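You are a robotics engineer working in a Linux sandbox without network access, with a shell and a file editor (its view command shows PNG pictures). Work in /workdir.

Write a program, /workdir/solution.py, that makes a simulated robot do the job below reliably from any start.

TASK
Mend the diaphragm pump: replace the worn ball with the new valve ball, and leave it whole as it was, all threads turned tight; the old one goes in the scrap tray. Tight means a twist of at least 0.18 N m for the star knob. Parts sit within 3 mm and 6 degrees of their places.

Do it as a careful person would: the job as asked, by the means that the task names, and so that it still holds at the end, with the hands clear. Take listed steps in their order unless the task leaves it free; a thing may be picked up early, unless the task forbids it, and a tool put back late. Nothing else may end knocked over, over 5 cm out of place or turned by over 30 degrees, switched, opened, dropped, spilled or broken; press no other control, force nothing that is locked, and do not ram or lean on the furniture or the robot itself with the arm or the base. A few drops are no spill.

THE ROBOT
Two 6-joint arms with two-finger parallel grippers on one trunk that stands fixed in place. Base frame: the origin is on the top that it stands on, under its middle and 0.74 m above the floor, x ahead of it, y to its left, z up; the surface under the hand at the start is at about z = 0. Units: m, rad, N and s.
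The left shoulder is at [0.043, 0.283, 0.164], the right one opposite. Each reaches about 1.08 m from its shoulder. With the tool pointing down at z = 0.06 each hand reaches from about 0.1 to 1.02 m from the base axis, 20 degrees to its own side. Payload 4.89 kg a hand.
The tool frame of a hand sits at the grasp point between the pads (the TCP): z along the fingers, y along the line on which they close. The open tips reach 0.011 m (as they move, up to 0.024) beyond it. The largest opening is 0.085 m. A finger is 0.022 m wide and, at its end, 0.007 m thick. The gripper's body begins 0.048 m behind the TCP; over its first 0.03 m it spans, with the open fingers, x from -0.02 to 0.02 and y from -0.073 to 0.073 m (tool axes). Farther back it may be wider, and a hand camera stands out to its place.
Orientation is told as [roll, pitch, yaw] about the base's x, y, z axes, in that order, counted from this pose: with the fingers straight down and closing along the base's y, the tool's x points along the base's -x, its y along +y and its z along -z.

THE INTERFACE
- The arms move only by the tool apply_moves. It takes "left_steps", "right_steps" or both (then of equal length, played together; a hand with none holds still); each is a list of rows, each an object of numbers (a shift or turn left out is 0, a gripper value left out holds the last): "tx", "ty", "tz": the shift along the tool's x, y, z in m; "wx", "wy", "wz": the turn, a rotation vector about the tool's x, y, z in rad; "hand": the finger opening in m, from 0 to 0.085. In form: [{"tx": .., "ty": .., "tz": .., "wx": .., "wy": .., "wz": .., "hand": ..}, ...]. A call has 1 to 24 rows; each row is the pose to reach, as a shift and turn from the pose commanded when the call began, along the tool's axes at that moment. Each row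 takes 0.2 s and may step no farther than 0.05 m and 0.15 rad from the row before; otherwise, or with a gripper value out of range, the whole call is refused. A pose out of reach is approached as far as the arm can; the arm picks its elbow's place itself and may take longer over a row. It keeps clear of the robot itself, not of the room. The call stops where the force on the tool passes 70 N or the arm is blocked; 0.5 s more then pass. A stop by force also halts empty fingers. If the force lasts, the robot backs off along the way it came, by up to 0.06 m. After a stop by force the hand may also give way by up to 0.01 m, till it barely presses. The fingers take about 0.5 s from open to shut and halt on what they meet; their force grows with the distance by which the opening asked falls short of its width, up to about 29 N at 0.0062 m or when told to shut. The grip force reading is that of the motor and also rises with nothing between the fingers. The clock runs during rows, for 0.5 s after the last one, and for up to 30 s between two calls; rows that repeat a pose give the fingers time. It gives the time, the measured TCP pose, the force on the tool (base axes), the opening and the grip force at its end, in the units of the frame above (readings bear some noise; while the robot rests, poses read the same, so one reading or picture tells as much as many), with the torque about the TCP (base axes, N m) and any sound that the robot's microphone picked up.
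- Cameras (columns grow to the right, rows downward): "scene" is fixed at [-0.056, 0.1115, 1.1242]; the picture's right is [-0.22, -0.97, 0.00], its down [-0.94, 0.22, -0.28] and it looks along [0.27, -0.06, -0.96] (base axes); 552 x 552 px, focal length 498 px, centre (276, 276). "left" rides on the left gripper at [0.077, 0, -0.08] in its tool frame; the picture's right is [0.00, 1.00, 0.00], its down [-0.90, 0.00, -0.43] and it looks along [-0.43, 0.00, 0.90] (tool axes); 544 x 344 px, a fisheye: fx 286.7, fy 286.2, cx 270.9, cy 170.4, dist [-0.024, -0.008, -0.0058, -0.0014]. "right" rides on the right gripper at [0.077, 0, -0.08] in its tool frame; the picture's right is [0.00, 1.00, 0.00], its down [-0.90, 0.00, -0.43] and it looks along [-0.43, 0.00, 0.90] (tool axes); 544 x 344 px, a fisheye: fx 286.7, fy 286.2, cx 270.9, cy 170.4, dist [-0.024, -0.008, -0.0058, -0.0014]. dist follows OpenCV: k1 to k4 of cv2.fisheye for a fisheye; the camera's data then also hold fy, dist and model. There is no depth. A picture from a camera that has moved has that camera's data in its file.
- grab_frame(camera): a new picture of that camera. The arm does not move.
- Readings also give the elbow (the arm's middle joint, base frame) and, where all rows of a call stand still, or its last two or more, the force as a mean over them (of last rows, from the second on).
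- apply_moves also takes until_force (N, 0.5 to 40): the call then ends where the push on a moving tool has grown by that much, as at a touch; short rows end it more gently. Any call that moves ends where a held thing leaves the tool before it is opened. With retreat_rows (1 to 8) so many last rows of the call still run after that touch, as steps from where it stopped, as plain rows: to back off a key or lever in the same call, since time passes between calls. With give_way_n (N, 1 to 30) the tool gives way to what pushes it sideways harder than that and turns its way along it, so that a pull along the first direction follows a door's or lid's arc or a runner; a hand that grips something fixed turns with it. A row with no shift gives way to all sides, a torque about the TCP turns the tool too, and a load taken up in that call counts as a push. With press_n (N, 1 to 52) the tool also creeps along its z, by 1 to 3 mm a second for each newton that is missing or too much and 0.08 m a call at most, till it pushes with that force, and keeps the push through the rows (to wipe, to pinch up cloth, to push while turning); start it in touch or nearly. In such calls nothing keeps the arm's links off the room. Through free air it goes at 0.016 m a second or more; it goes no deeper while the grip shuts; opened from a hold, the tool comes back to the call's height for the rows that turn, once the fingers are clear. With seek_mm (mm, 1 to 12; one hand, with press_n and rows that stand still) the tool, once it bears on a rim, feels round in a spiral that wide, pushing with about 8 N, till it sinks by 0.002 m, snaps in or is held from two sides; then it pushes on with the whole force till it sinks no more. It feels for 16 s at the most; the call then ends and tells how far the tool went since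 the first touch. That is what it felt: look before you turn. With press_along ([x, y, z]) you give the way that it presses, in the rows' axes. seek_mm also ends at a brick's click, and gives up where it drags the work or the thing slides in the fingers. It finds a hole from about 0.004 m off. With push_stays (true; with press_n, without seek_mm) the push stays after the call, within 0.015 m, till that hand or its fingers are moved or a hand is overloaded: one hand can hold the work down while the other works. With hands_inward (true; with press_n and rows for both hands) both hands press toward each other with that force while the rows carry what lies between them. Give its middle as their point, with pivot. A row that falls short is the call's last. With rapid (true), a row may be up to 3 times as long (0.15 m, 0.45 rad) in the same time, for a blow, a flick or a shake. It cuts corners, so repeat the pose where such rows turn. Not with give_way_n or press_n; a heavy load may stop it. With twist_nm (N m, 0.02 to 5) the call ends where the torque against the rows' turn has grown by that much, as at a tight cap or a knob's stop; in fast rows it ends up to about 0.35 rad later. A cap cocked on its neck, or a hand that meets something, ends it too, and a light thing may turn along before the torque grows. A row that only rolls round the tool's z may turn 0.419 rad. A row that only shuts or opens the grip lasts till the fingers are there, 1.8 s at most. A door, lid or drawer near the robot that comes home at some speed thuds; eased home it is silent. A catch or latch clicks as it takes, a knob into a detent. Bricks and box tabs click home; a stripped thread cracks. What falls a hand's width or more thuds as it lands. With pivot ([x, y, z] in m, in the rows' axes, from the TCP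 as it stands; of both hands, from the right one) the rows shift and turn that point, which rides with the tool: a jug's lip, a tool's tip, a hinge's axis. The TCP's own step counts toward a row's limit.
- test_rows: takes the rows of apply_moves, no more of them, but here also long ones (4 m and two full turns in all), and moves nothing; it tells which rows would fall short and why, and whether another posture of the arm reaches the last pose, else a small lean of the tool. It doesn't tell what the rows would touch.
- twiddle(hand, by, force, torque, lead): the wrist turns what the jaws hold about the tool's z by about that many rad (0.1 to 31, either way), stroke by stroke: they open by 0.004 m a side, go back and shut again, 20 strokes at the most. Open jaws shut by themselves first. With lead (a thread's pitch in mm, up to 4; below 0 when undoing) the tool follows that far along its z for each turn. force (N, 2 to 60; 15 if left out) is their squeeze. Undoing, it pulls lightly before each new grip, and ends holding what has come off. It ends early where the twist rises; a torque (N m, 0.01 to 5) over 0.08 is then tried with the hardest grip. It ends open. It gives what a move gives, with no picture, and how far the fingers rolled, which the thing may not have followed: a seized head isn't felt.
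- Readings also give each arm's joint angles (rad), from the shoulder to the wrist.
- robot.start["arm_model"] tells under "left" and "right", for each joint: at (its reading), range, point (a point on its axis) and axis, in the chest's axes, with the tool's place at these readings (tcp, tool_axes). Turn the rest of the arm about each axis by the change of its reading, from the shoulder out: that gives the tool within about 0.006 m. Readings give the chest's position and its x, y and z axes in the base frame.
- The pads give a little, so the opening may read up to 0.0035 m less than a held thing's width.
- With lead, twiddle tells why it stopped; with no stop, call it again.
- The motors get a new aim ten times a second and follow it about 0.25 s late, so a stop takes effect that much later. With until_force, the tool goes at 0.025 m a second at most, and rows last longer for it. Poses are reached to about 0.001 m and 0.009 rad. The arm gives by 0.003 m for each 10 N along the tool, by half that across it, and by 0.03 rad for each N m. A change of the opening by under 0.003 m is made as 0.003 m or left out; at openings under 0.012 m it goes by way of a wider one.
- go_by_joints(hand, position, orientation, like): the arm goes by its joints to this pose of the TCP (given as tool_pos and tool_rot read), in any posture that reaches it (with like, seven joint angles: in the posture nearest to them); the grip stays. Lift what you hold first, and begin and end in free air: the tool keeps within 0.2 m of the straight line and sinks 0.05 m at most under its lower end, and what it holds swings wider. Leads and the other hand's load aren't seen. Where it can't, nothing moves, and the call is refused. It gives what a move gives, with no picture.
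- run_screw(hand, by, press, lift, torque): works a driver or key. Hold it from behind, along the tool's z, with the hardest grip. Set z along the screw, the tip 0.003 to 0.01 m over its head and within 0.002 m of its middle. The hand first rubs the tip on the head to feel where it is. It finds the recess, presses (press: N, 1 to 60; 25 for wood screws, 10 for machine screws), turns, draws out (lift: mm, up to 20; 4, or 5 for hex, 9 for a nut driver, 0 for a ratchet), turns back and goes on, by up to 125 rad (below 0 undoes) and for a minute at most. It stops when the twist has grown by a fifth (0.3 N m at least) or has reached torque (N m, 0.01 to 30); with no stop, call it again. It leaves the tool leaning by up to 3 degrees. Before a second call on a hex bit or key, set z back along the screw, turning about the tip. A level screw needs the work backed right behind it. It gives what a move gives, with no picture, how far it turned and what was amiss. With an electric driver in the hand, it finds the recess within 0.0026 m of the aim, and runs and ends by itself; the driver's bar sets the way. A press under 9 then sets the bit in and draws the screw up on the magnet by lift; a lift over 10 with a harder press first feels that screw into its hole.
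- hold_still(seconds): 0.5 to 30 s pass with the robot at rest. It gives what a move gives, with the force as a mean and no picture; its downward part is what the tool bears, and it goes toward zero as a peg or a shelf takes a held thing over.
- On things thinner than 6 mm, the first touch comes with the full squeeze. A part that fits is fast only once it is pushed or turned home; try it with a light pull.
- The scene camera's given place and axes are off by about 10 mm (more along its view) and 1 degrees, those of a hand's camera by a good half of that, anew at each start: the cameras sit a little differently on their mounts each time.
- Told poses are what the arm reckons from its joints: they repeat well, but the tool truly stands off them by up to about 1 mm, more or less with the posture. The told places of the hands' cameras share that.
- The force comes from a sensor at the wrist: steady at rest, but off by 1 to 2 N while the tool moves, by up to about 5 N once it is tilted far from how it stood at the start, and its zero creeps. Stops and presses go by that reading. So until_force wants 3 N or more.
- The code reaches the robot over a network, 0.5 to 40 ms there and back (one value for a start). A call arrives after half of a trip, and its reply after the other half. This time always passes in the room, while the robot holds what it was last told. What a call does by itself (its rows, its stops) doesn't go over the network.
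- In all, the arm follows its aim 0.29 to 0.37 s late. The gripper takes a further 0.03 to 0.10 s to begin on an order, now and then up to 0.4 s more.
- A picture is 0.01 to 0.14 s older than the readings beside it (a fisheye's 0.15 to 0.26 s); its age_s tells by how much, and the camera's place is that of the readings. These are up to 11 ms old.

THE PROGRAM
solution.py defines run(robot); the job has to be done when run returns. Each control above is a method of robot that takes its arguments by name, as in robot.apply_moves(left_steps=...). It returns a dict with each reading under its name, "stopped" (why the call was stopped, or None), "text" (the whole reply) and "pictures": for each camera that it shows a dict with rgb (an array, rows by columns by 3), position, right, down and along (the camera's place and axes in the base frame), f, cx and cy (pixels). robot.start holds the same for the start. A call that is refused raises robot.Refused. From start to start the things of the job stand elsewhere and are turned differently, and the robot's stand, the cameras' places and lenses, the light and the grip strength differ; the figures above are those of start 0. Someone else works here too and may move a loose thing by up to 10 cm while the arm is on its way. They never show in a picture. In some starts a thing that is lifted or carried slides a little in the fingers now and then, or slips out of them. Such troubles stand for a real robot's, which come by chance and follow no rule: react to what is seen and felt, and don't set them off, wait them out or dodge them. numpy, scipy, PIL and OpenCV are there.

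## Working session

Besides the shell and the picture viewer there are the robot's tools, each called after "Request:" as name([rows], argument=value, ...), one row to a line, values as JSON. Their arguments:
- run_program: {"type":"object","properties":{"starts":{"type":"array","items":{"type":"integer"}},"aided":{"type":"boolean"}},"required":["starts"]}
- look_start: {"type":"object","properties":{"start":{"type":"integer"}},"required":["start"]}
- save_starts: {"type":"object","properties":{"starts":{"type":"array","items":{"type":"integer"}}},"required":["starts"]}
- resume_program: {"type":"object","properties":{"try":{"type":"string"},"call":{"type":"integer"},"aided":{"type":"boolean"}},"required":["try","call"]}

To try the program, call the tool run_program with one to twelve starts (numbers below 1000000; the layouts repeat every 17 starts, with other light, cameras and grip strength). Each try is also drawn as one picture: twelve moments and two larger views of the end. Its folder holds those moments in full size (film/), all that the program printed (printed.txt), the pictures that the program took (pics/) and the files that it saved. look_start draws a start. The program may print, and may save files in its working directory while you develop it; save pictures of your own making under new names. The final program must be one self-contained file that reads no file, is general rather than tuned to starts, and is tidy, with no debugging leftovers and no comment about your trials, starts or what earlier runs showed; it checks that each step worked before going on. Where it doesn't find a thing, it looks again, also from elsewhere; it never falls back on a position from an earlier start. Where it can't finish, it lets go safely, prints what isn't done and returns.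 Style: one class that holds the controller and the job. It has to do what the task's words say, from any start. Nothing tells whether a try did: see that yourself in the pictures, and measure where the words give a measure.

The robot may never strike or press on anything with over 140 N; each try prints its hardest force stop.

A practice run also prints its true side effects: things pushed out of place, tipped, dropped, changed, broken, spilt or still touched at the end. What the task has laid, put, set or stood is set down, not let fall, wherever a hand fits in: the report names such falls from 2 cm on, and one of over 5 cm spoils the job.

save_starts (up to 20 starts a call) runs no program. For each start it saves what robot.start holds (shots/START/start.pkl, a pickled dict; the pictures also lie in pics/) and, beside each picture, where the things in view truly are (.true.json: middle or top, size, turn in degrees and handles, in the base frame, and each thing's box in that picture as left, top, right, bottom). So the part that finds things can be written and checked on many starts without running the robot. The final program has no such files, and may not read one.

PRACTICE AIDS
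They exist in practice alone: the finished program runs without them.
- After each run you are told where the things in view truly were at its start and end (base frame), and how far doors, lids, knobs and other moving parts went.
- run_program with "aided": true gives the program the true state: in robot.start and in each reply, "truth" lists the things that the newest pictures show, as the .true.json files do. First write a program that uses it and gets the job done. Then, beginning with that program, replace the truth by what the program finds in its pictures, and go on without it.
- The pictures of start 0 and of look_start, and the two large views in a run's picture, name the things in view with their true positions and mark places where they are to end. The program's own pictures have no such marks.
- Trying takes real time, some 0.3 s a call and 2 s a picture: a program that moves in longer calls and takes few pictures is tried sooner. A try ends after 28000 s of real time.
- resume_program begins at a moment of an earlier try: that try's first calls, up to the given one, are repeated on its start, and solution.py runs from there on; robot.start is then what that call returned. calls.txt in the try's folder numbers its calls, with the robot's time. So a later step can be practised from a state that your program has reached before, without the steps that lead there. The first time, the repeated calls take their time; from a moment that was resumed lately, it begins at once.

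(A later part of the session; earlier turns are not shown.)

```bash
cd /workdir; cat src/d_sight.py
```

```text
    # ---------------------------------------------------------------- seeing

    def look(self):
        """A view from the working hand: its camera, and colour maps that are NaN where they tell nothing."""
        self.call('hold_still', seconds=0.5)
        picture = self.robot.grab_frame(camera=self.hand)['pictures'][self.hand]
        left, _, right = np.linalg.svd(np.transpose([picture['right'], picture['down'], picture['along']]))
        view = SimpleNamespace(hand=self.hand, eye=rigid(picture['position']), size=picture['rgb'].shape[:2],
                               focal=np.array([picture['f'], picture['fy']]), dist=np.array(picture['dist']),
                               centre=np.array([picture['cx'], picture['cy']]))
        view.eye[:3, :3] = left @ right
        tone = tones(picture['rgb'])
        view.maps = colour_maps(tone - self.tone_of_bench(view, tone))
        return masked(view, self.hidden(view))

    def covered(self, view, blocks):
        """The pixels that these blocks cover."""
        return silhouette(view, [rim(carry(self.to_camera(view), block)) for block in blocks]) > 0

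    def hidden(self, view):
        """The pixels that tell nothing: the lens's border, the fingers with their load, and the leaflet's drawings."""
        blocks = finger_blocks(float(self.read('gripper_width')))
        if self.held:
            blocks += [carry(self.in_hand, block) for block in BULK[KIND[self.held]]]
        marks = self.covered(view, [carry(self.measured(self.hand), block) for block in blocks])
        marks = cv2.dilate(marks.astype(np.uint8), np.ones((11, 11))) > 0
        if 'leaflet' in self.where:
            in_front = self.covered(view, [carry(self.where['pump'], box(0.025, 0.12, DECK, 0.18))])
            marks |= self.covered(view, [carry(self.where['leaflet'], block) for block in SHAPE['leaflet']]) & ~in_front
        from_centre = np.linalg.norm(np.moveaxis(np.indices(view.size), 0, -1) - view.centre[::-1], axis=-1)
        return marks | (from_centre > view.focal[0])

    def tone_of_bench(self, view, tone):
        """The bench's tones in a picture. A camera's first picture tells them by the greener half of what is below it."""
        if view.hand not in self.bench_tone:
            below = np.array([ring(radius, 0, 60, *view.eye[:2, 3]) for radius in np.arange(0.02, 0.3, 0.01)])
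            pixels = sample(tone, lens(view, carry(self.to_camera(view), below))).reshape(-1, 3)
            self.bench_tone[view.hand] = np.median(pixels[pixels[:, 1] < np.nanpercentile(pixels[:, 1], 40)], axis=0)
        bench, pixels = self.bench_tone[view.hand], tone[::4, ::4].reshape(-1, 3)
        pixels = pixels[pixels[:, 2] > np.median(pixels[:, 2]) - 0.3]
        for _ in range(3):
            alike = (np.abs(pixels - bench)[:, :2] < [0.06, 0.02]).all(axis=1)
            if alike.sum() > 200:
                bench = np.median(pixels[alike], axis=0)
        return bench

    def to_camera(self, view, mount=None):
        return np.linalg.inv(view.eye @ (mount or self.mount)[view.hand])

    def probe(self, views, colour, points):
        """How much of the colour each view shows at a table of points; NaN where it doesn't see them."""
        return np.array([sample(view.maps[colour], lens(view, carry(self.to_camera(view), points))) for view in views])

    def plan(self, views, colour, z):
        """The views redrawn as maps of the level z."""
        x, y = (np.indices((MAP, MAP)) - MAP // 2) * CELL
        return self.probe(views, colour, np.dstack([x, y, np.full_like(x, z)]))

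    def map_bench(self, views):
        """Mark where any view shows bare bench; the bench as a whole is the hull of its largest bare stretch."""
        bare = (np.fmin.reduce(self.plan(views, 'solid', 0)) < 0.25).astype(np.uint8)
        self.bare = cv2.morphologyEx(bare, cv2.MORPH_OPEN, np.ones((3, 3)))
        stretches, _ = cv2.findContours(cv2.morphologyEx(bare, cv2.MORPH_OPEN, np.ones((13, 13))),
                                        cv2.RETR_EXTERNAL, cv2.CHAIN_APPROX_SIMPLE)
        if not stretches:
            raise RuntimeError('the cameras do not show the bench')
        self.bench = cv2.fillConvexPoly(np.zeros_like(bare), cv2.convexHull(max(stretches, key=cv2.contourArea)), 1)
        self.bare &= self.bench

    def place_wall(self):
        """The wall rises from that long side of the bench which is farther from the pump."""
        corners = cv2.boxPoints(cv2.minAreaRect(((np.argwhere(self.bench) - MAP // 2) * CELL).astype(np.float32)))
        centre, middles = corners.mean(axis=0), (corners + np.roll(corners, 1, axis=0)) / 2
        long_sides = sorted(middles, key=lambda middle: np.linalg.norm(middle - centre))[:2]
        back = max(long_sides, key=lambda middle: np.linalg.norm(middle - self.where['pump'][:2, 3]))
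        self.where['wall'] = frame(*back, 0, np.arctan2(*(back - centre)[::-1]))

    def scan(self, views, name, colour, ground, level=0.):
        """Likely places of a thing on a map of its ground: where its footprint has the colour and is set off all round."""
        kind = KIND[name]
        filled = np.fmin.reduce(self.plan(views, 'solid', level + 0.012))
        evidence = filled * mean_seen(self.plan(views, colour, level + 0.012), axis=0)
        seen = (ground > 0) & ~np.isnan(filled)
        if not seen.any():
            return []
        evidence = np.where(seen, evidence, np.median(evidence[seen])).astype(np.float32)
        size = 2 * int(np.abs(np.concatenate(SHAPE[kind])[:, :2]).max() * 1.3 / CELL) + 13
        yaws = [0.] if kind in ('ball', 'knob') else np.radians(np.arange(-90, 90, 5))
        scores = []
        for yaw in yaws:
            inside = footprint(kind, frame(yaw=yaw), size)
            around = cv2.dilate(inside, None, iterations=5) - cv2.dilate(inside, None, iterations=2)
            scores.append(cv2.filter2D(evidence, -1, inside / inside.sum() - around / around.sum()))
        best, turn = np.max(scores, axis=0) * seen, np.argmax(scores, axis=0)
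        taken = [place for other, place in self.where.items() if other != name and KIND[other] == kind]
        spots = []
        while best.max() > (0.05 if level else 0.12) and len(spots) < (2 if level else 5):
            row, column = np.unravel_index(best.argmax(), best.shape)
            cv2.circle(best, (int(column), int(row)), max(8, size // 8), 0, -1)
            spot = frame((row - MAP // 2) * CELL, (column - MAP // 2) * CELL, level, yaws[turn[row, column]])
            if all(apart(spot, place) > 0.025 for place in taken):
                spots.append(spot)
        return spots

    def guesses(self, views, name):
        """Where a thing may lie, each with the views to try it on: on the bench first, then on top of other things."""
        kind, colour = KIND[name], COLOUR[name]
        if kind not in GRIP:
            yield from ((views, spot) for spot in self.scan(views, name, colour, self.bench))
            return
        tall = [carry(place, block) for other, place in self.where.items() if other in ('stand', 'pump', 'manifold')
                if other != name for block in SHAPE[other] if block[:, 2].max() > PLATE]
        low = [masked(view, self.covered(view, tall)) for view in views]
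        scans = [('solid' if kind == 'knob' else colour, cv2.dilate(self.bare, None, iterations=4) & self.bench, 0)]
        for other, level in ('pump', PLATE), ('tray', TRAY_FLOOR), ('rest', REST_TOP):
            if other in self.where:
                scans += [(tone, footprint(other, self.where[other], MAP), level)
                          for tone in (('brown', 'shade') if kind == 'knob' else (colour,))]
        yield from ((low, spot) for scan in scans for spot in self.scan(low, name, *scan))
        on_deck = {'ball': itertools.product((-0.011, 0.011), np.linspace(-0.1, 0.1, 17)),
                   'manifold': [(-0.018, 0), (0.018, 0)]}.get(kind, [])
        yield from ((views, self.where['pump'] @ frame(x, y, DECK)) for x, y in on_deck)

    def fit(self, views, name, place, slack, reaches=(10, 6, 3, 2)):
        """Move a thing's outline onto the edges in the views; give the fit's quality, the place and the cameras' mounts.

        slack is how far the place may be off, along and about the base's axes. The closed pump, being large and
        fixed, also serves to correct the mounts.
        """
        blocks, mount = SHAPE[KIND[name]], dict(self.mount)
        slack = np.r_[slack, np.tile(MOUNT_SLACK, 2) * (name == 'pump')]
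        if name == 'pump':
            blocks = blocks + [block + [0, 0, DECK] for block in SHAPE['manifold']]
        if KIND[name] == 'ball':
            slack[3:6] = 0
        moved = np.zeros(18)
        for reach in reaches:
            equations, matched, missing = [], [], [0]
            for view in views:
                to_camera = self.to_camera(view, mount)
                points, outward, miss, strength, solid, coloured, in_picture = edges(
                    view, [carry(to_camera @ place, block) for block in blocks], COLOUR[name], reach)
                arms = points - carry(to_camera, place[:3, 3])
                of_place = np.c_[outward @ to_camera[:3, :3], np.cross(arms, outward) @ to_camera[:3, :3]]
                of_mount = [-np.c_[outward, np.cross(points, outward)] * (hand == view.hand) for hand in SIDE]
                equations.append(np.c_[np.hstack([of_place, *of_mount]) * slack, miss, strength])
                if len(miss) > 10:
                    matched.append(np.mean((np.abs(miss) < 1.5) * ramp(strength, 0.2, 0.5))
                                   * ramp(coloured.mean(), 0.05, 0.25) * min(1, in_picture / 0.7))
                    missing.append(np.mean(solid < 0.3))
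            equations, step = np.concatenate(equations), np.zeros(18)
            rows, miss, strength = equations[:, :18], equations[:, 18], equations[:, 19]
            for _ in range(4):
                weights = strength / (1 + ((miss - rows @ step) / (0.3 * reach)) ** 2) / 4
                step = np.linalg.solve(rows.T @ (rows * weights[:, None]) + np.eye(18), rows.T @ (weights * miss) - moved)
            moved += step
            shift, turn, *of_mounts = np.split(step * slack, [3, 6, 12])
            place = rigid(place[:3, 3] + shift, turn) @ rigid(-place[:3, 3]) @ place
            mount = {hand: mount[hand] @ rigid(change[:3], change[3:]) for hand, change in zip(SIDE, of_mounts)}
        counted = max(min(2, len(views)), len(views) // 3)
        quality = sum(sorted(matched)[-counted:]) / counted - max(missing)
        if name in KNOBS:
            quality -= 0.6 * self.wrong_way_up(views, place)
        return SimpleNamespace(quality=quality, place=place, mount=mount)

    def wrong_way_up(self, views, place):
        """How far the views belie that a knob at this place shows brass at the end of its neck, and none on its top."""
        misses = [np.zeros(0)]
        for view in views:
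            camera = carry(np.linalg.inv(place), view.eye[:3, 3])
            if abs(camera[2]) > 0.3 * np.linalg.norm(camera):
                face = carry(place, ring(0.0063, 0.022 * (camera[2] > 0)))
                misses.append(np.abs(self.probe([view], 'brass', face[None]).ravel() - (camera[2] < 0)))
        return mean_seen(np.concatenate(misses))

    def homes(self, name):
        """The free places on the pump where a part of this kind belongs."""
        kind = KIND[name]
        if kind == 'ball' and not self.on_top('manifold'):
            places = [self.on_pump(end * SEAT, SEAT_LEVEL) for end in (-1, 1)]
        elif kind == 'knob':
            places = [self.on_pump(KNOBS[name] * STUD, SLEEVE_TOP)]
        else:
            places = [self.on_pump(0, DECK)] if kind == 'manifold' else []
        others = [place for other, place in self.where.items() if other != name and KIND[other] == kind]
        return [place for place in places if all(apart(place, other) > 0.01 for other in others)]

    def at_home(self, name, place):
        return any(apart(place, home) < 0.012 for home in self.homes(name))

    def confirm(self, views, name, place):
        """The place of a thing if the views show it at or close by this one, else None.

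        On the pump a ball is known by its colour, and the manifold by the dark hole of its port.
        """
        def seen(colour, radius, z):
            return mean_seen(self.probe(views, colour, carry(place, ring(radius, z))[None]))

        kind, at_home = KIND[name], self.at_home(name, place)
        if at_home and kind == 'ball':
            return place if seen(COLOUR[name], 0.003, -0.006) > 0.5 else None
        if at_home and kind == 'manifold':
            return place if seen('shade', 0.004, 0.054) - seen('shade', 0.0115, 0.054) > 0.2 else None
        fits = [self.fit(views, name, place @ frame(yaw=k * NOTCH / 2), ON_STUD if at_home else FLAT)
                for k in ((0, -1, 1, 2) if kind == 'knob' else (0,))]
        best = max(fits, key=lambda fit: fit.quality)
        return best.place if best.quality > 0.25 else None

    def locate(self, name, views):
        """The best fit of a thing to the views, in its place on the pump or however it lies."""
        kind = KIND[name]
        for home in self.homes(name):
            place = self.confirm(views, name, home)
            if place is not None:
                return SimpleNamespace(quality=1, place=place, mount=self.mount)
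        rests = [frame(yaw=np.radians(yaw), tilt=np.radians(tilt)) for tilt, yaws in RESTS.get(kind, [(0, (0,))]) for yaw in yaws]
        middle = np.concatenate(SHAPE[kind]).mean(axis=0) * [0, 0, 1]
        rests = [rigid([*-carry(rest, middle)[:2], -lowest(kind, rest)]) @ rest for rest in rests]
        others = [place for other, place in self.where.items() if other != name and KIND[other] == kind]
        best = SimpleNamespace(quality=0, place=None)
        for telling, spot in self.guesses(views, name):
            fits = sorted((self.fit(telling, name, spot @ rest, FLAT) for rest in rests), key=lambda fit: -fit.quality)
            for flat in fits[:2 * (kind in GRIP)]:      # it may lean on something
                loose = self.fit(telling, name, flat.place, LOOSE)
                loose.quality -= 0.12
                fits += [loose] if lowest(kind, loose.place) > spot[2, 3] - 0.003 else []
            fits = [fit for fit in fits if all(apart(fit.place, other) > 0.02 for other in others)]
            best = max([best] + fits, key=lambda fit: fit.quality)
            if kind in GRIP and best.quality > 0.9:
                break
        return best

    def find(self, name, views):
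        """Book a thing's place if the views show it clearly; tell whether they do."""
        fit = self.locate(name, views)
        if fit.quality >= GOOD_FIT[KIND[name]]:
            self.where[name], self.mount = fit.place, fit.mount
        return fit.quality >= GOOD_FIT[KIND[name]]

    def look_round(self, spot, hands):
        """Views of a spot from three sides, taken from as near above it as the first hand that can gets."""
        stands = [np.r_[spot[:2] + shift[:2], z] for z in (0.25, 0.33, 0.42) for radius in (0, 0.08, 0.16, 0.24)
                  for shift in ring(radius, 0, 8 if radius else 1)]
        stands.sort(key=lambda stand: np.linalg.norm(stand[:2] - spot[:2]) + stand[2])
        views = []
        for hand in hands:
            self.use(hand)
            middle = SIDE[hand] * -abs(np.arctan2(*(spot[:2] - self.arms[hand]['point'][0][:2])[::-1]))
            yaws = sorted(middle + np.array([-1, 0, 1]) * TURN / 3, reverse=bool(self.at[hand][3] > middle))
            for yaw in yaws:
                poses = (np.r_[stand, yaw, 0] for stand in stands if self.from_base(hand, stand) > 0.27)
                poses = (pose for pose in poses if gap(placed(hand_spheres(0.085), [pose]), self.obstacles()) > 0.02)
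                if any(self.travel(pose) for pose in itertools.islice(poses, 25)):
                    views.append(self.look())
            if len(views) > 1:
                break
        return views

    def search(self, name):
        """Look for a thing: round where it was last known, then all over the bench."""
        last = self.where.pop(name, frame(0.2))[:2, 3]
        spots = (np.argwhere(self.bench[20::55, 20::55]) * 55 + 20 - MAP // 2) * CELL
        spots = [last] + sorted(spots, key=lambda spot: np.linalg.norm(spot - last))
        while spots:
            spot = spots[0]
            spots = [other for other in spots if np.linalg.norm(other - spot) > 0.12]
            views = self.look_round(spot, self.hands_for(frame(*spot)))
            if views and self.find(name, views):
                found = self.where[name][:2, 3]
                if np.linalg.norm(found - spot) < 0.1:
                    return
                spots.insert(0, found)
                del self.where[name]
        raise RuntimeError(f'the {name} is nowhere to be seen')

    def look_again(self, name):
        """See whether a thing is where it is taken to be, and correct its place; if it isn't, search for it."""
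        place = self.confirm([self.look()], name, self.where[name])
        if place is None:
            self.search(name)
        elif not self.at_home(name, place):
            self.where[name] = place
        return place is not None

    def survey(self):
        """Look over the bench with both hands, calibrate their cameras on the pump, and find all things."""
        views = []
        for hand, side in SIDE.items():
            self.use(hand)
            for x, y, quarters in (0.17, 0.18, 0), (0.22, 0.24, -1), (0.24, 0.12, -2):
                if self.travel(np.array([x, y * side, 0.42, quarters * side * TURN / 4, 0])):
                    views.append(self.look())
        if not views:
            raise RuntimeError('no hand gets over the bench')
        self.map_bench(views)
        if not self.find('pump', views):
            self.search('pump')
        self.where['manifold'] = self.on_pump(0, DECK)
        self.find('leaflet', views)
        for hand in 'right', 'left':
            views += self.look_round(self.where['pump'][:2, 3], [hand])
            fit = self.fit([view for view in views if view.hand == hand], 'pump', self.where['pump'], FLAT, (14, 10, 6, 3, 2, 2))
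            if fit.quality < GOOD_FIT['pump']:
                raise RuntimeError(f'the {hand} camera does not make out the pump')
            self.pump_for[hand], self.mount = fit.place, fit.mount
            self.move_pump(fit.place)
        self.map_bench(views)
        self.place_wall()
        for name in 'leaflet', 'rest':
            self.find(name, views)
        for name in [name for name in (*KNOBS, 'tray', 'new ball') if not self.find(name, views)]:
            self.search(name)
```

```bash
cd /workdir; cat src/e_job.py
```

```text
    # ---------------------------------------------------------------- taking and putting

    @staticmethod
    def righting(in_hand):
        """The tilt of the hand at which a part that sits so in it stands upright."""
        return -np.arctan2(in_hand[0, 2], in_hand[2, 2])

    def held_straight(self):
        """Whether the held part can go onto the pump as it sits in the jaws."""
        straight = np.linalg.norm(self.in_hand[:2, 2]) < 0.04 and np.linalg.norm(self.in_hand[:2, 3]) < 0.001
        return straight or KIND[self.held] == 'ball'

    def take_poses(self, name):
        """(cost, pose) for the hand round a part; one that lies over is best taken so that it can be stood up."""
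        kind, place = KIND[name], self.where[name]
        grip = GRIP[kind]
        pad, floor = finger_blocks(np.mean(grip.widths))[0], lowest(kind, place) + 0.002
        for hold in (place @ hold for hold in (grip.standing if upright(place) else grip.lying)):
            for half, tilt in itertools.product((0, np.pi), np.radians(np.arange(-45, 56, 5))):
                pose = backed(np.r_[hold[:3, 3], pose_of(hold)[3] + half, tilt], grip.depth)
                pose[2] += max(0, floor - carry(frame(*pose), pad)[:, 2].min())
                righting = self.righting(np.linalg.inv(frame(*pose)) @ place)
                cost = 0.02 * abs(tilt)
                if kind != 'ball':
                    cost += 0.05 * (abs(tilt) > 0.01) * upright(place) + 0.02 * abs(righting)
                    cost += 0.3 * abs(righting - np.clip(righting, *TILTS))
                if abs(hold[2, 1]) < 0.35:
                    yield cost, pose

    def put_poses(self, places):
        """(cost, pose) for the hand with the held part at one of the places, as upright as it gets."""
        kind = KIND[self.held]
        symmetry = GRIP[kind].symmetry
        tilts = np.radians([0, -15, 15, -30, 30]) if kind == 'ball' else [np.clip(self.righting(self.in_hand), *TILTS)]
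        for (rank, place), k, tilt in itertools.product(enumerate(places), range(symmetry), tilts):
            yaw = pose_of(place)[3] - pose_of(frame(tilt=tilt) @ self.in_hand)[3] + k * TURN / symmetry
            part = frame(yaw=yaw, tilt=tilt) @ self.in_hand
            cost = 0.001 * rank + 0.02 * abs(tilt) + 0.03 * k * (kind == 'manifold')
            yield cost, np.r_[place[:2, 3] - part[:2, 3], lowest(kind, place) - lowest(kind, part), yaw, tilt]

    def free_places(self, name, near, hands):
        """Places on bare bench where one of these hands can set a part down, with room round it; the best first."""
        free = self.bare.copy()
        for other, place in self.where.items():
            if other != name and (other == 'manifold' or not other.endswith(name)):
                free[cv2.dilate(footprint(KIND[other], place, MAP), None, iterations=14 * (KIND[other] == 'ball')) > 0] = 0
        room = cv2.distanceTransform(free, cv2.DIST_L2, 5) * CELL
        peril = cv2.GaussianBlur(1. - self.bench, (0, 0), 0.1 / CELL)[::3, ::3]     # of a dropped part rolling off the bench
        spots = (np.moveaxis(np.indices((MAP, MAP)), 0, -1)[::3, ::3] - MAP // 2) * CELL
        reached = np.any([(self.from_base(hand, spots) > 0.28) & (spots[..., 1] * SIDE[hand] > -0.06) for hand in hands], axis=0)
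        found = []
        for turn in np.radians([0, -30, 30, -60, 60, 90] if name == 'manifold' else [0]):
            yaw = pose_of(near)[3] + turn
            around = cv2.erode(room, footprint(KIND[name], frame(yaw=yaw), 81))[::3, ::3]
            cost = np.linalg.norm(spots - near[:2, 3], axis=-1) - 3 * np.minimum(around, 0.025) + peril + 0.05 * abs(turn)
            fits = reached & (around > 0.015)
            found += [(cost, *spot, yaw) for cost, spot in zip(cost[fits], spots[fits])]
        return [frame(x, y, -lowest(KIND[name], np.eye(4)), yaw) for _, x, y, yaw in sorted(found)[:60:2]]

    def take(self, name, bound_for):
        """One try at seeing a part from close by, closing the jaws on it and lifting it."""
        pose = self.hover(name, lambda: self.take_poses(name), self.hands_for(self.where[name], bound_for))
        if pose is None:
            self.balked = []
            self.search(name)
            return False
        in_hand = np.linalg.inv(frame(*pose)) @ self.where[name]
        if not self.look_again(name):
            return False
        seen = pose_of(self.where[name] @ np.linalg.inv(in_hand), pose[3])
        if np.linalg.norm((seen - pose) * [1, 1, 1, 0.02, 0]) > 0.003:
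            return False
        threaded = name in KNOBS and self.at_home(name, self.where[name])
        if threaded:
            seen[:2] = self.homes(name)[0][:2, 3]
            least, most = self.stroke_ends(seen)
            self.spin(self.at[self.hand][3] - least)
            seen[3] = least
        self.settle(backed(seen, 0.035))
        if (self.feel(seen, force=4, step=0.003) or 0) < 0.003:
            self.jaws(0)
            if self.holds(name) and (not threaded or self.unscrew(name, most - least)):
                self.held, self.in_hand = name, in_hand
        if not self.held:
            self.balked.append(pose)
            self.jaws(GRIP[KIND[name]].opening)
        self.slide(backed(self.at[self.hand], 0.015 if self.held and threaded else HOVER), 0.01)
        return self.held == name

    def put(self, places, onto=None):
        """One try at setting the held part down by touch at one of the places; tell whether the hand got there."""
        name = self.held
        pose = self.hover(name, lambda: self.put_poses(places), [self.hand])
        if pose is None:
            return False
        if onto:
            taken_for = self.where[onto]
            if not self.look_again(onto) or apart(taken_for, self.where[onto]) > 0.006:
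                return True
        over_studs = name == 'manifold' and pose[2] > DECK
        self.settle(backed(pose, HOVER if over_studs else 0.025))
        above = (self.feel(backed(pose, -0.006)) or 0) - 0.006
        if over_studs and above > 0.003:
            self.send([{}], press_n=8, **({'seek_mm': 4} if above > 0.03 else {}))
            self.book(self.measured_pose(self.hand), self.measured(self.hand))
            above = self.at[self.hand][2] - pose[2]
        if above < 0.018:
            place = frame(*pose) @ self.in_hand
            self.held, self.where[name] = None, rigid(place[:3, 3]) if KIND[name] == 'ball' else place
            self.jaws(GRIP[KIND[name]].opening)
        self.slide(backed(pose, HOVER))
        if self.held:
            return False
        self.look_again(name)
        return True

    def set_aside(self, near):
        if not self.put(self.free_places(self.held, near, [self.hand])):
            self.bare[cv2.dilate(footprint(KIND[self.held], self.aim[self.hand] @ self.in_hand, MAP), None) > 0] = 0

    def bring(self, name, place, onto=None):
        """One try at getting a part to place(); if this hand or this hold won't do, it is set down to be taken anew."""
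        if self.held == name or self.take(name, place()):
            if not (self.held_straight() and self.put([place()], onto)):
                self.set_aside(place())

    # ---------------------------------------------------------------- the knobs

    def stroke_ends(self, pose):
        """The least and the greatest yaw that the wrist can turn to at pose, in steps that meet the knob alike."""
        ends = []
        for way in (-1, 1):
            end = pose
            while True:
                beyond = end + [0, 0, 0, way * (NOTCH + 0.04), 0]
                if self.posture(beyond) is None or self.shortfall([pose, beyond]):
                    break
                end = end + [0, 0, 0, way * NOTCH, 0]
            ends.append(end[3])
        return ends

    def on_thread(self):
        """Try the knob in the jaws with a light pull."""
        pose = self.at[self.hand]
        if self.feel(backed(pose, 0.006), force=5, step=0.001) is None:
            return False
        self.slide(pose, free=False)
        return True

    def unscrew(self, name, stroke):
        """Undo the knob in the jaws stroke by stroke; tell whether it came off."""
        pose = self.at[self.hand]
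        for _ in range(14):
            self.spin(-stroke, PITCH)
            if not self.on_thread():
                return True
            self.jaws(GRIP['knob'].opening)
            self.spin(stroke)
            self.settle(np.r_[pose[:2], self.at[self.hand][2], pose[3:]])
            self.jaws(0)
            if not self.holds(name):
                break
        return False

    def start_thread(self, top):
        """Set the held knob on the top of a stud and turn it till it holds; give the turn made, or None."""
        pose = self.hover(self.held, lambda: self.put_poses([top]), [self.hand], 0.02)
        if pose is None:
            return None
        least, pose[3] = self.stroke_ends(pose)
        for shift in np.r_[np.zeros((2, 3)), ring(0.002, 0, 5)]:
            self.spin(self.at[self.hand][3] - pose[3])
            tried = pose + np.r_[shift, 0, 0]
            self.settle(backed(tried, 0.015))
            self.feel(backed(tried, -0.006))
            self.spin(pose[3] - least, press_n=4)
            if self.on_thread():
                return pose[3] - least
            self.slide(backed(self.at[self.hand], 0.025))
        return None

    def screw_on(self, name):
        """One try at getting a knob onto its stud, running it down and tightening it."""
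        grip, top = GRIP['knob'], lambda: self.on_pump(KNOBS[name] * STUD, STUD_TOP)
        if self.held != name and not self.take(name, top()):
            return False
        turned = self.held_straight() and self.start_thread(top())
        if not turned:
            self.set_aside(top())
            return False
        self.held, self.where[name] = None, self.homes(name)[0]
        free_turn = (STUD_TOP - SLEEVE_TOP) / PITCH * TURN - TURN / 2
        x, y, z = top()[:3, 3] + [0, 0, grip.standing[0][2, 3] + grip.depth]
        while True:
            self.jaws(grip.opening)
            least, most = self.stroke_ends(self.at[self.hand])
            self.spin(self.at[self.hand][3] - most)
            self.settle(np.array([x, y, z - turned / TURN * PITCH, most, 0]))
            stroke = min(most - least, NOTCH * ((free_turn - turned) // NOTCH))
            if stroke < 1:
                break
            self.jaws(0)
            if self.spin(stroke, PITCH, twist_nm=0.2):
                free_turn = turned
            turned += most - self.at[self.hand][3]
        for _ in range(5):
            stopped = self.call('twiddle', hand=self.hand, by=31., force=20, lead=PITCH * 1000, torque=TIGHT)
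            self.book(self.measured_pose(self.hand), self.measured(self.hand))
            if stopped:
                break
        run_down = z - self.at[self.hand][2] > STUD_TOP - SLEEVE_TOP - 0.003
        self.slide(backed(self.at[self.hand], HOVER))
        if run_down and 'rose to the torque' in (stopped or ''):
            return self.look_again(name) or self.on_top(name)
        self.search(name)
        return False

    # ---------------------------------------------------------------- the job

    def keep_room(self):
        """Find all things, and keep the knobs off the best place for the manifold."""
        self.survey()
        for place in self.free_places('manifold', self.where['pump'], SIDE)[:1]:
            self.where['room for the manifold'] = place
        return True

    def take_off(self, name):
        """One try at getting a knob or the manifold off the pump and onto the bench."""
        home = self.homes(name)[0]
        if self.held != name and not self.on_top(name):
            return True
        bound_for = self.where.pop('room for the manifold', home) if name == 'manifold' else home
        if self.held == name or self.take(name, bound_for):
            self.set_aside(home)
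        return False

    def find_balls(self, names=('worn ball', 'sound ball')):
        views = self.look_round(self.where['pump'][:2, 3], [self.hand, *SIDE])
        for name in [name for name in names if not self.find(name, views)]:
            self.where.setdefault(name, self.where['pump'])
            self.search(name)
        return True

    def scrap(self):
        """One try at getting the worn ball into the tray."""
        in_tray = np.linalg.inv(self.where['tray']) @ self.where['worn ball']
        if not self.held and (np.abs(in_tray[:3, 3]) < [0.036, 0.056, 0.025]).all():
            return True
        self.bring('worn ball', lambda: self.where['tray'] @ frame(z=TRAY_FLOOR + BALL), onto='tray')
        return False

    def fill_seats(self):
        """One try at getting a white ball into each seat."""
        for name in 'new ball', 'sound ball':
            if self.held == name or not (self.held or self.on_top(name)):
                self.bring(name, lambda: self.homes(name)[0])
                return False
        return True

    def manifold_is_down(self):
        """Touch the top of the manifold's port to see whether it lies flat on the pump."""
        pose = self.hover('manifold', lambda: self.take_poses('manifold'), [self.hand, *SIDE])
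        if pose is None:
            return False
        self.jaws(0)
        top = np.r_[pose[:2], DECK + np.concatenate(SHAPE['manifold'])[:, 2].max() - fingertip(0), pose[3:]]
        self.settle(backed(top, 0.028))
        above = (self.feel(backed(top, -0.006)) or 0) - 0.006
        self.slide(backed(pose, HOVER))
        return abs(above) < 0.003

    def close_pump(self):
        """One try at getting the manifold back over two seated balls."""
        if self.held != 'manifold' and self.on_top('manifold'):
            if self.manifold_is_down():
                return True
            self.persist(self.take_off, 'manifold')
        if not self.held:
            self.find_balls(('new ball', 'sound ball'))
        if self.held == 'manifold' or self.persist(self.fill_seats):
            self.bring('manifold', lambda: self.homes('manifold')[0])
        return False

    def persist(self, step, *arguments):
        """Try a step until it tells that it has worked. A part that slips out on the way is looked for anew."""
        for _ in range(20):
            try:
                if step(*arguments):
                    return True
            except InterruptedError as slip:
                print(slip)
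                name, self.held = self.held, None
                self.where[name] = self.aim[self.hand] @ self.in_hand
                self.search(name)
        raise RuntimeError('too many tries')

    def let_go(self):
        """Set down what is held, at a free place or else right where it is, and get clear."""
        if self.held:
            with contextlib.suppress(InterruptedError, RuntimeError, self.robot.Refused):
                self.set_aside(self.aim[self.hand])
        pose = self.at[self.hand]
        if self.held:
            self.held = None
            self.feel(np.r_[pose[:2], 0.02, pose[3:]])
        self.jaws(0.05)
        self.slide(pose)
        self.withdraw()

    def mend(self):
        steps = [('find the things', self.keep_room),
                 *[(f'take off the {name}', self.take_off, name) for name in (*KNOBS, 'manifold')],
                 ('tell the worn ball from the sound one', self.find_balls),
                 ('put the worn ball in the scrap tray', self.scrap),
                 ('put the new ball in its seat', self.fill_seats),
                 ('put the manifold back', self.close_pump),
                 *[(f'screw the {name} tight', self.screw_on, name) for name in KNOBS]]
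        try:
            while steps:
                self.persist(*steps[0][1:])
                steps.pop(0)
            print('The pump is mended.')
        except (RuntimeError, self.robot.Refused) as trouble:
            print(f'Gave up: {trouble}. Not done:', '; '.join(step[0] for step in steps))
        try:
            self.let_go()
        except (RuntimeError, self.robot.Refused) as trouble:
            print(f'The hands may not be clear: {trouble}')


def run(robot):
    PumpMender(robot).mend()
```

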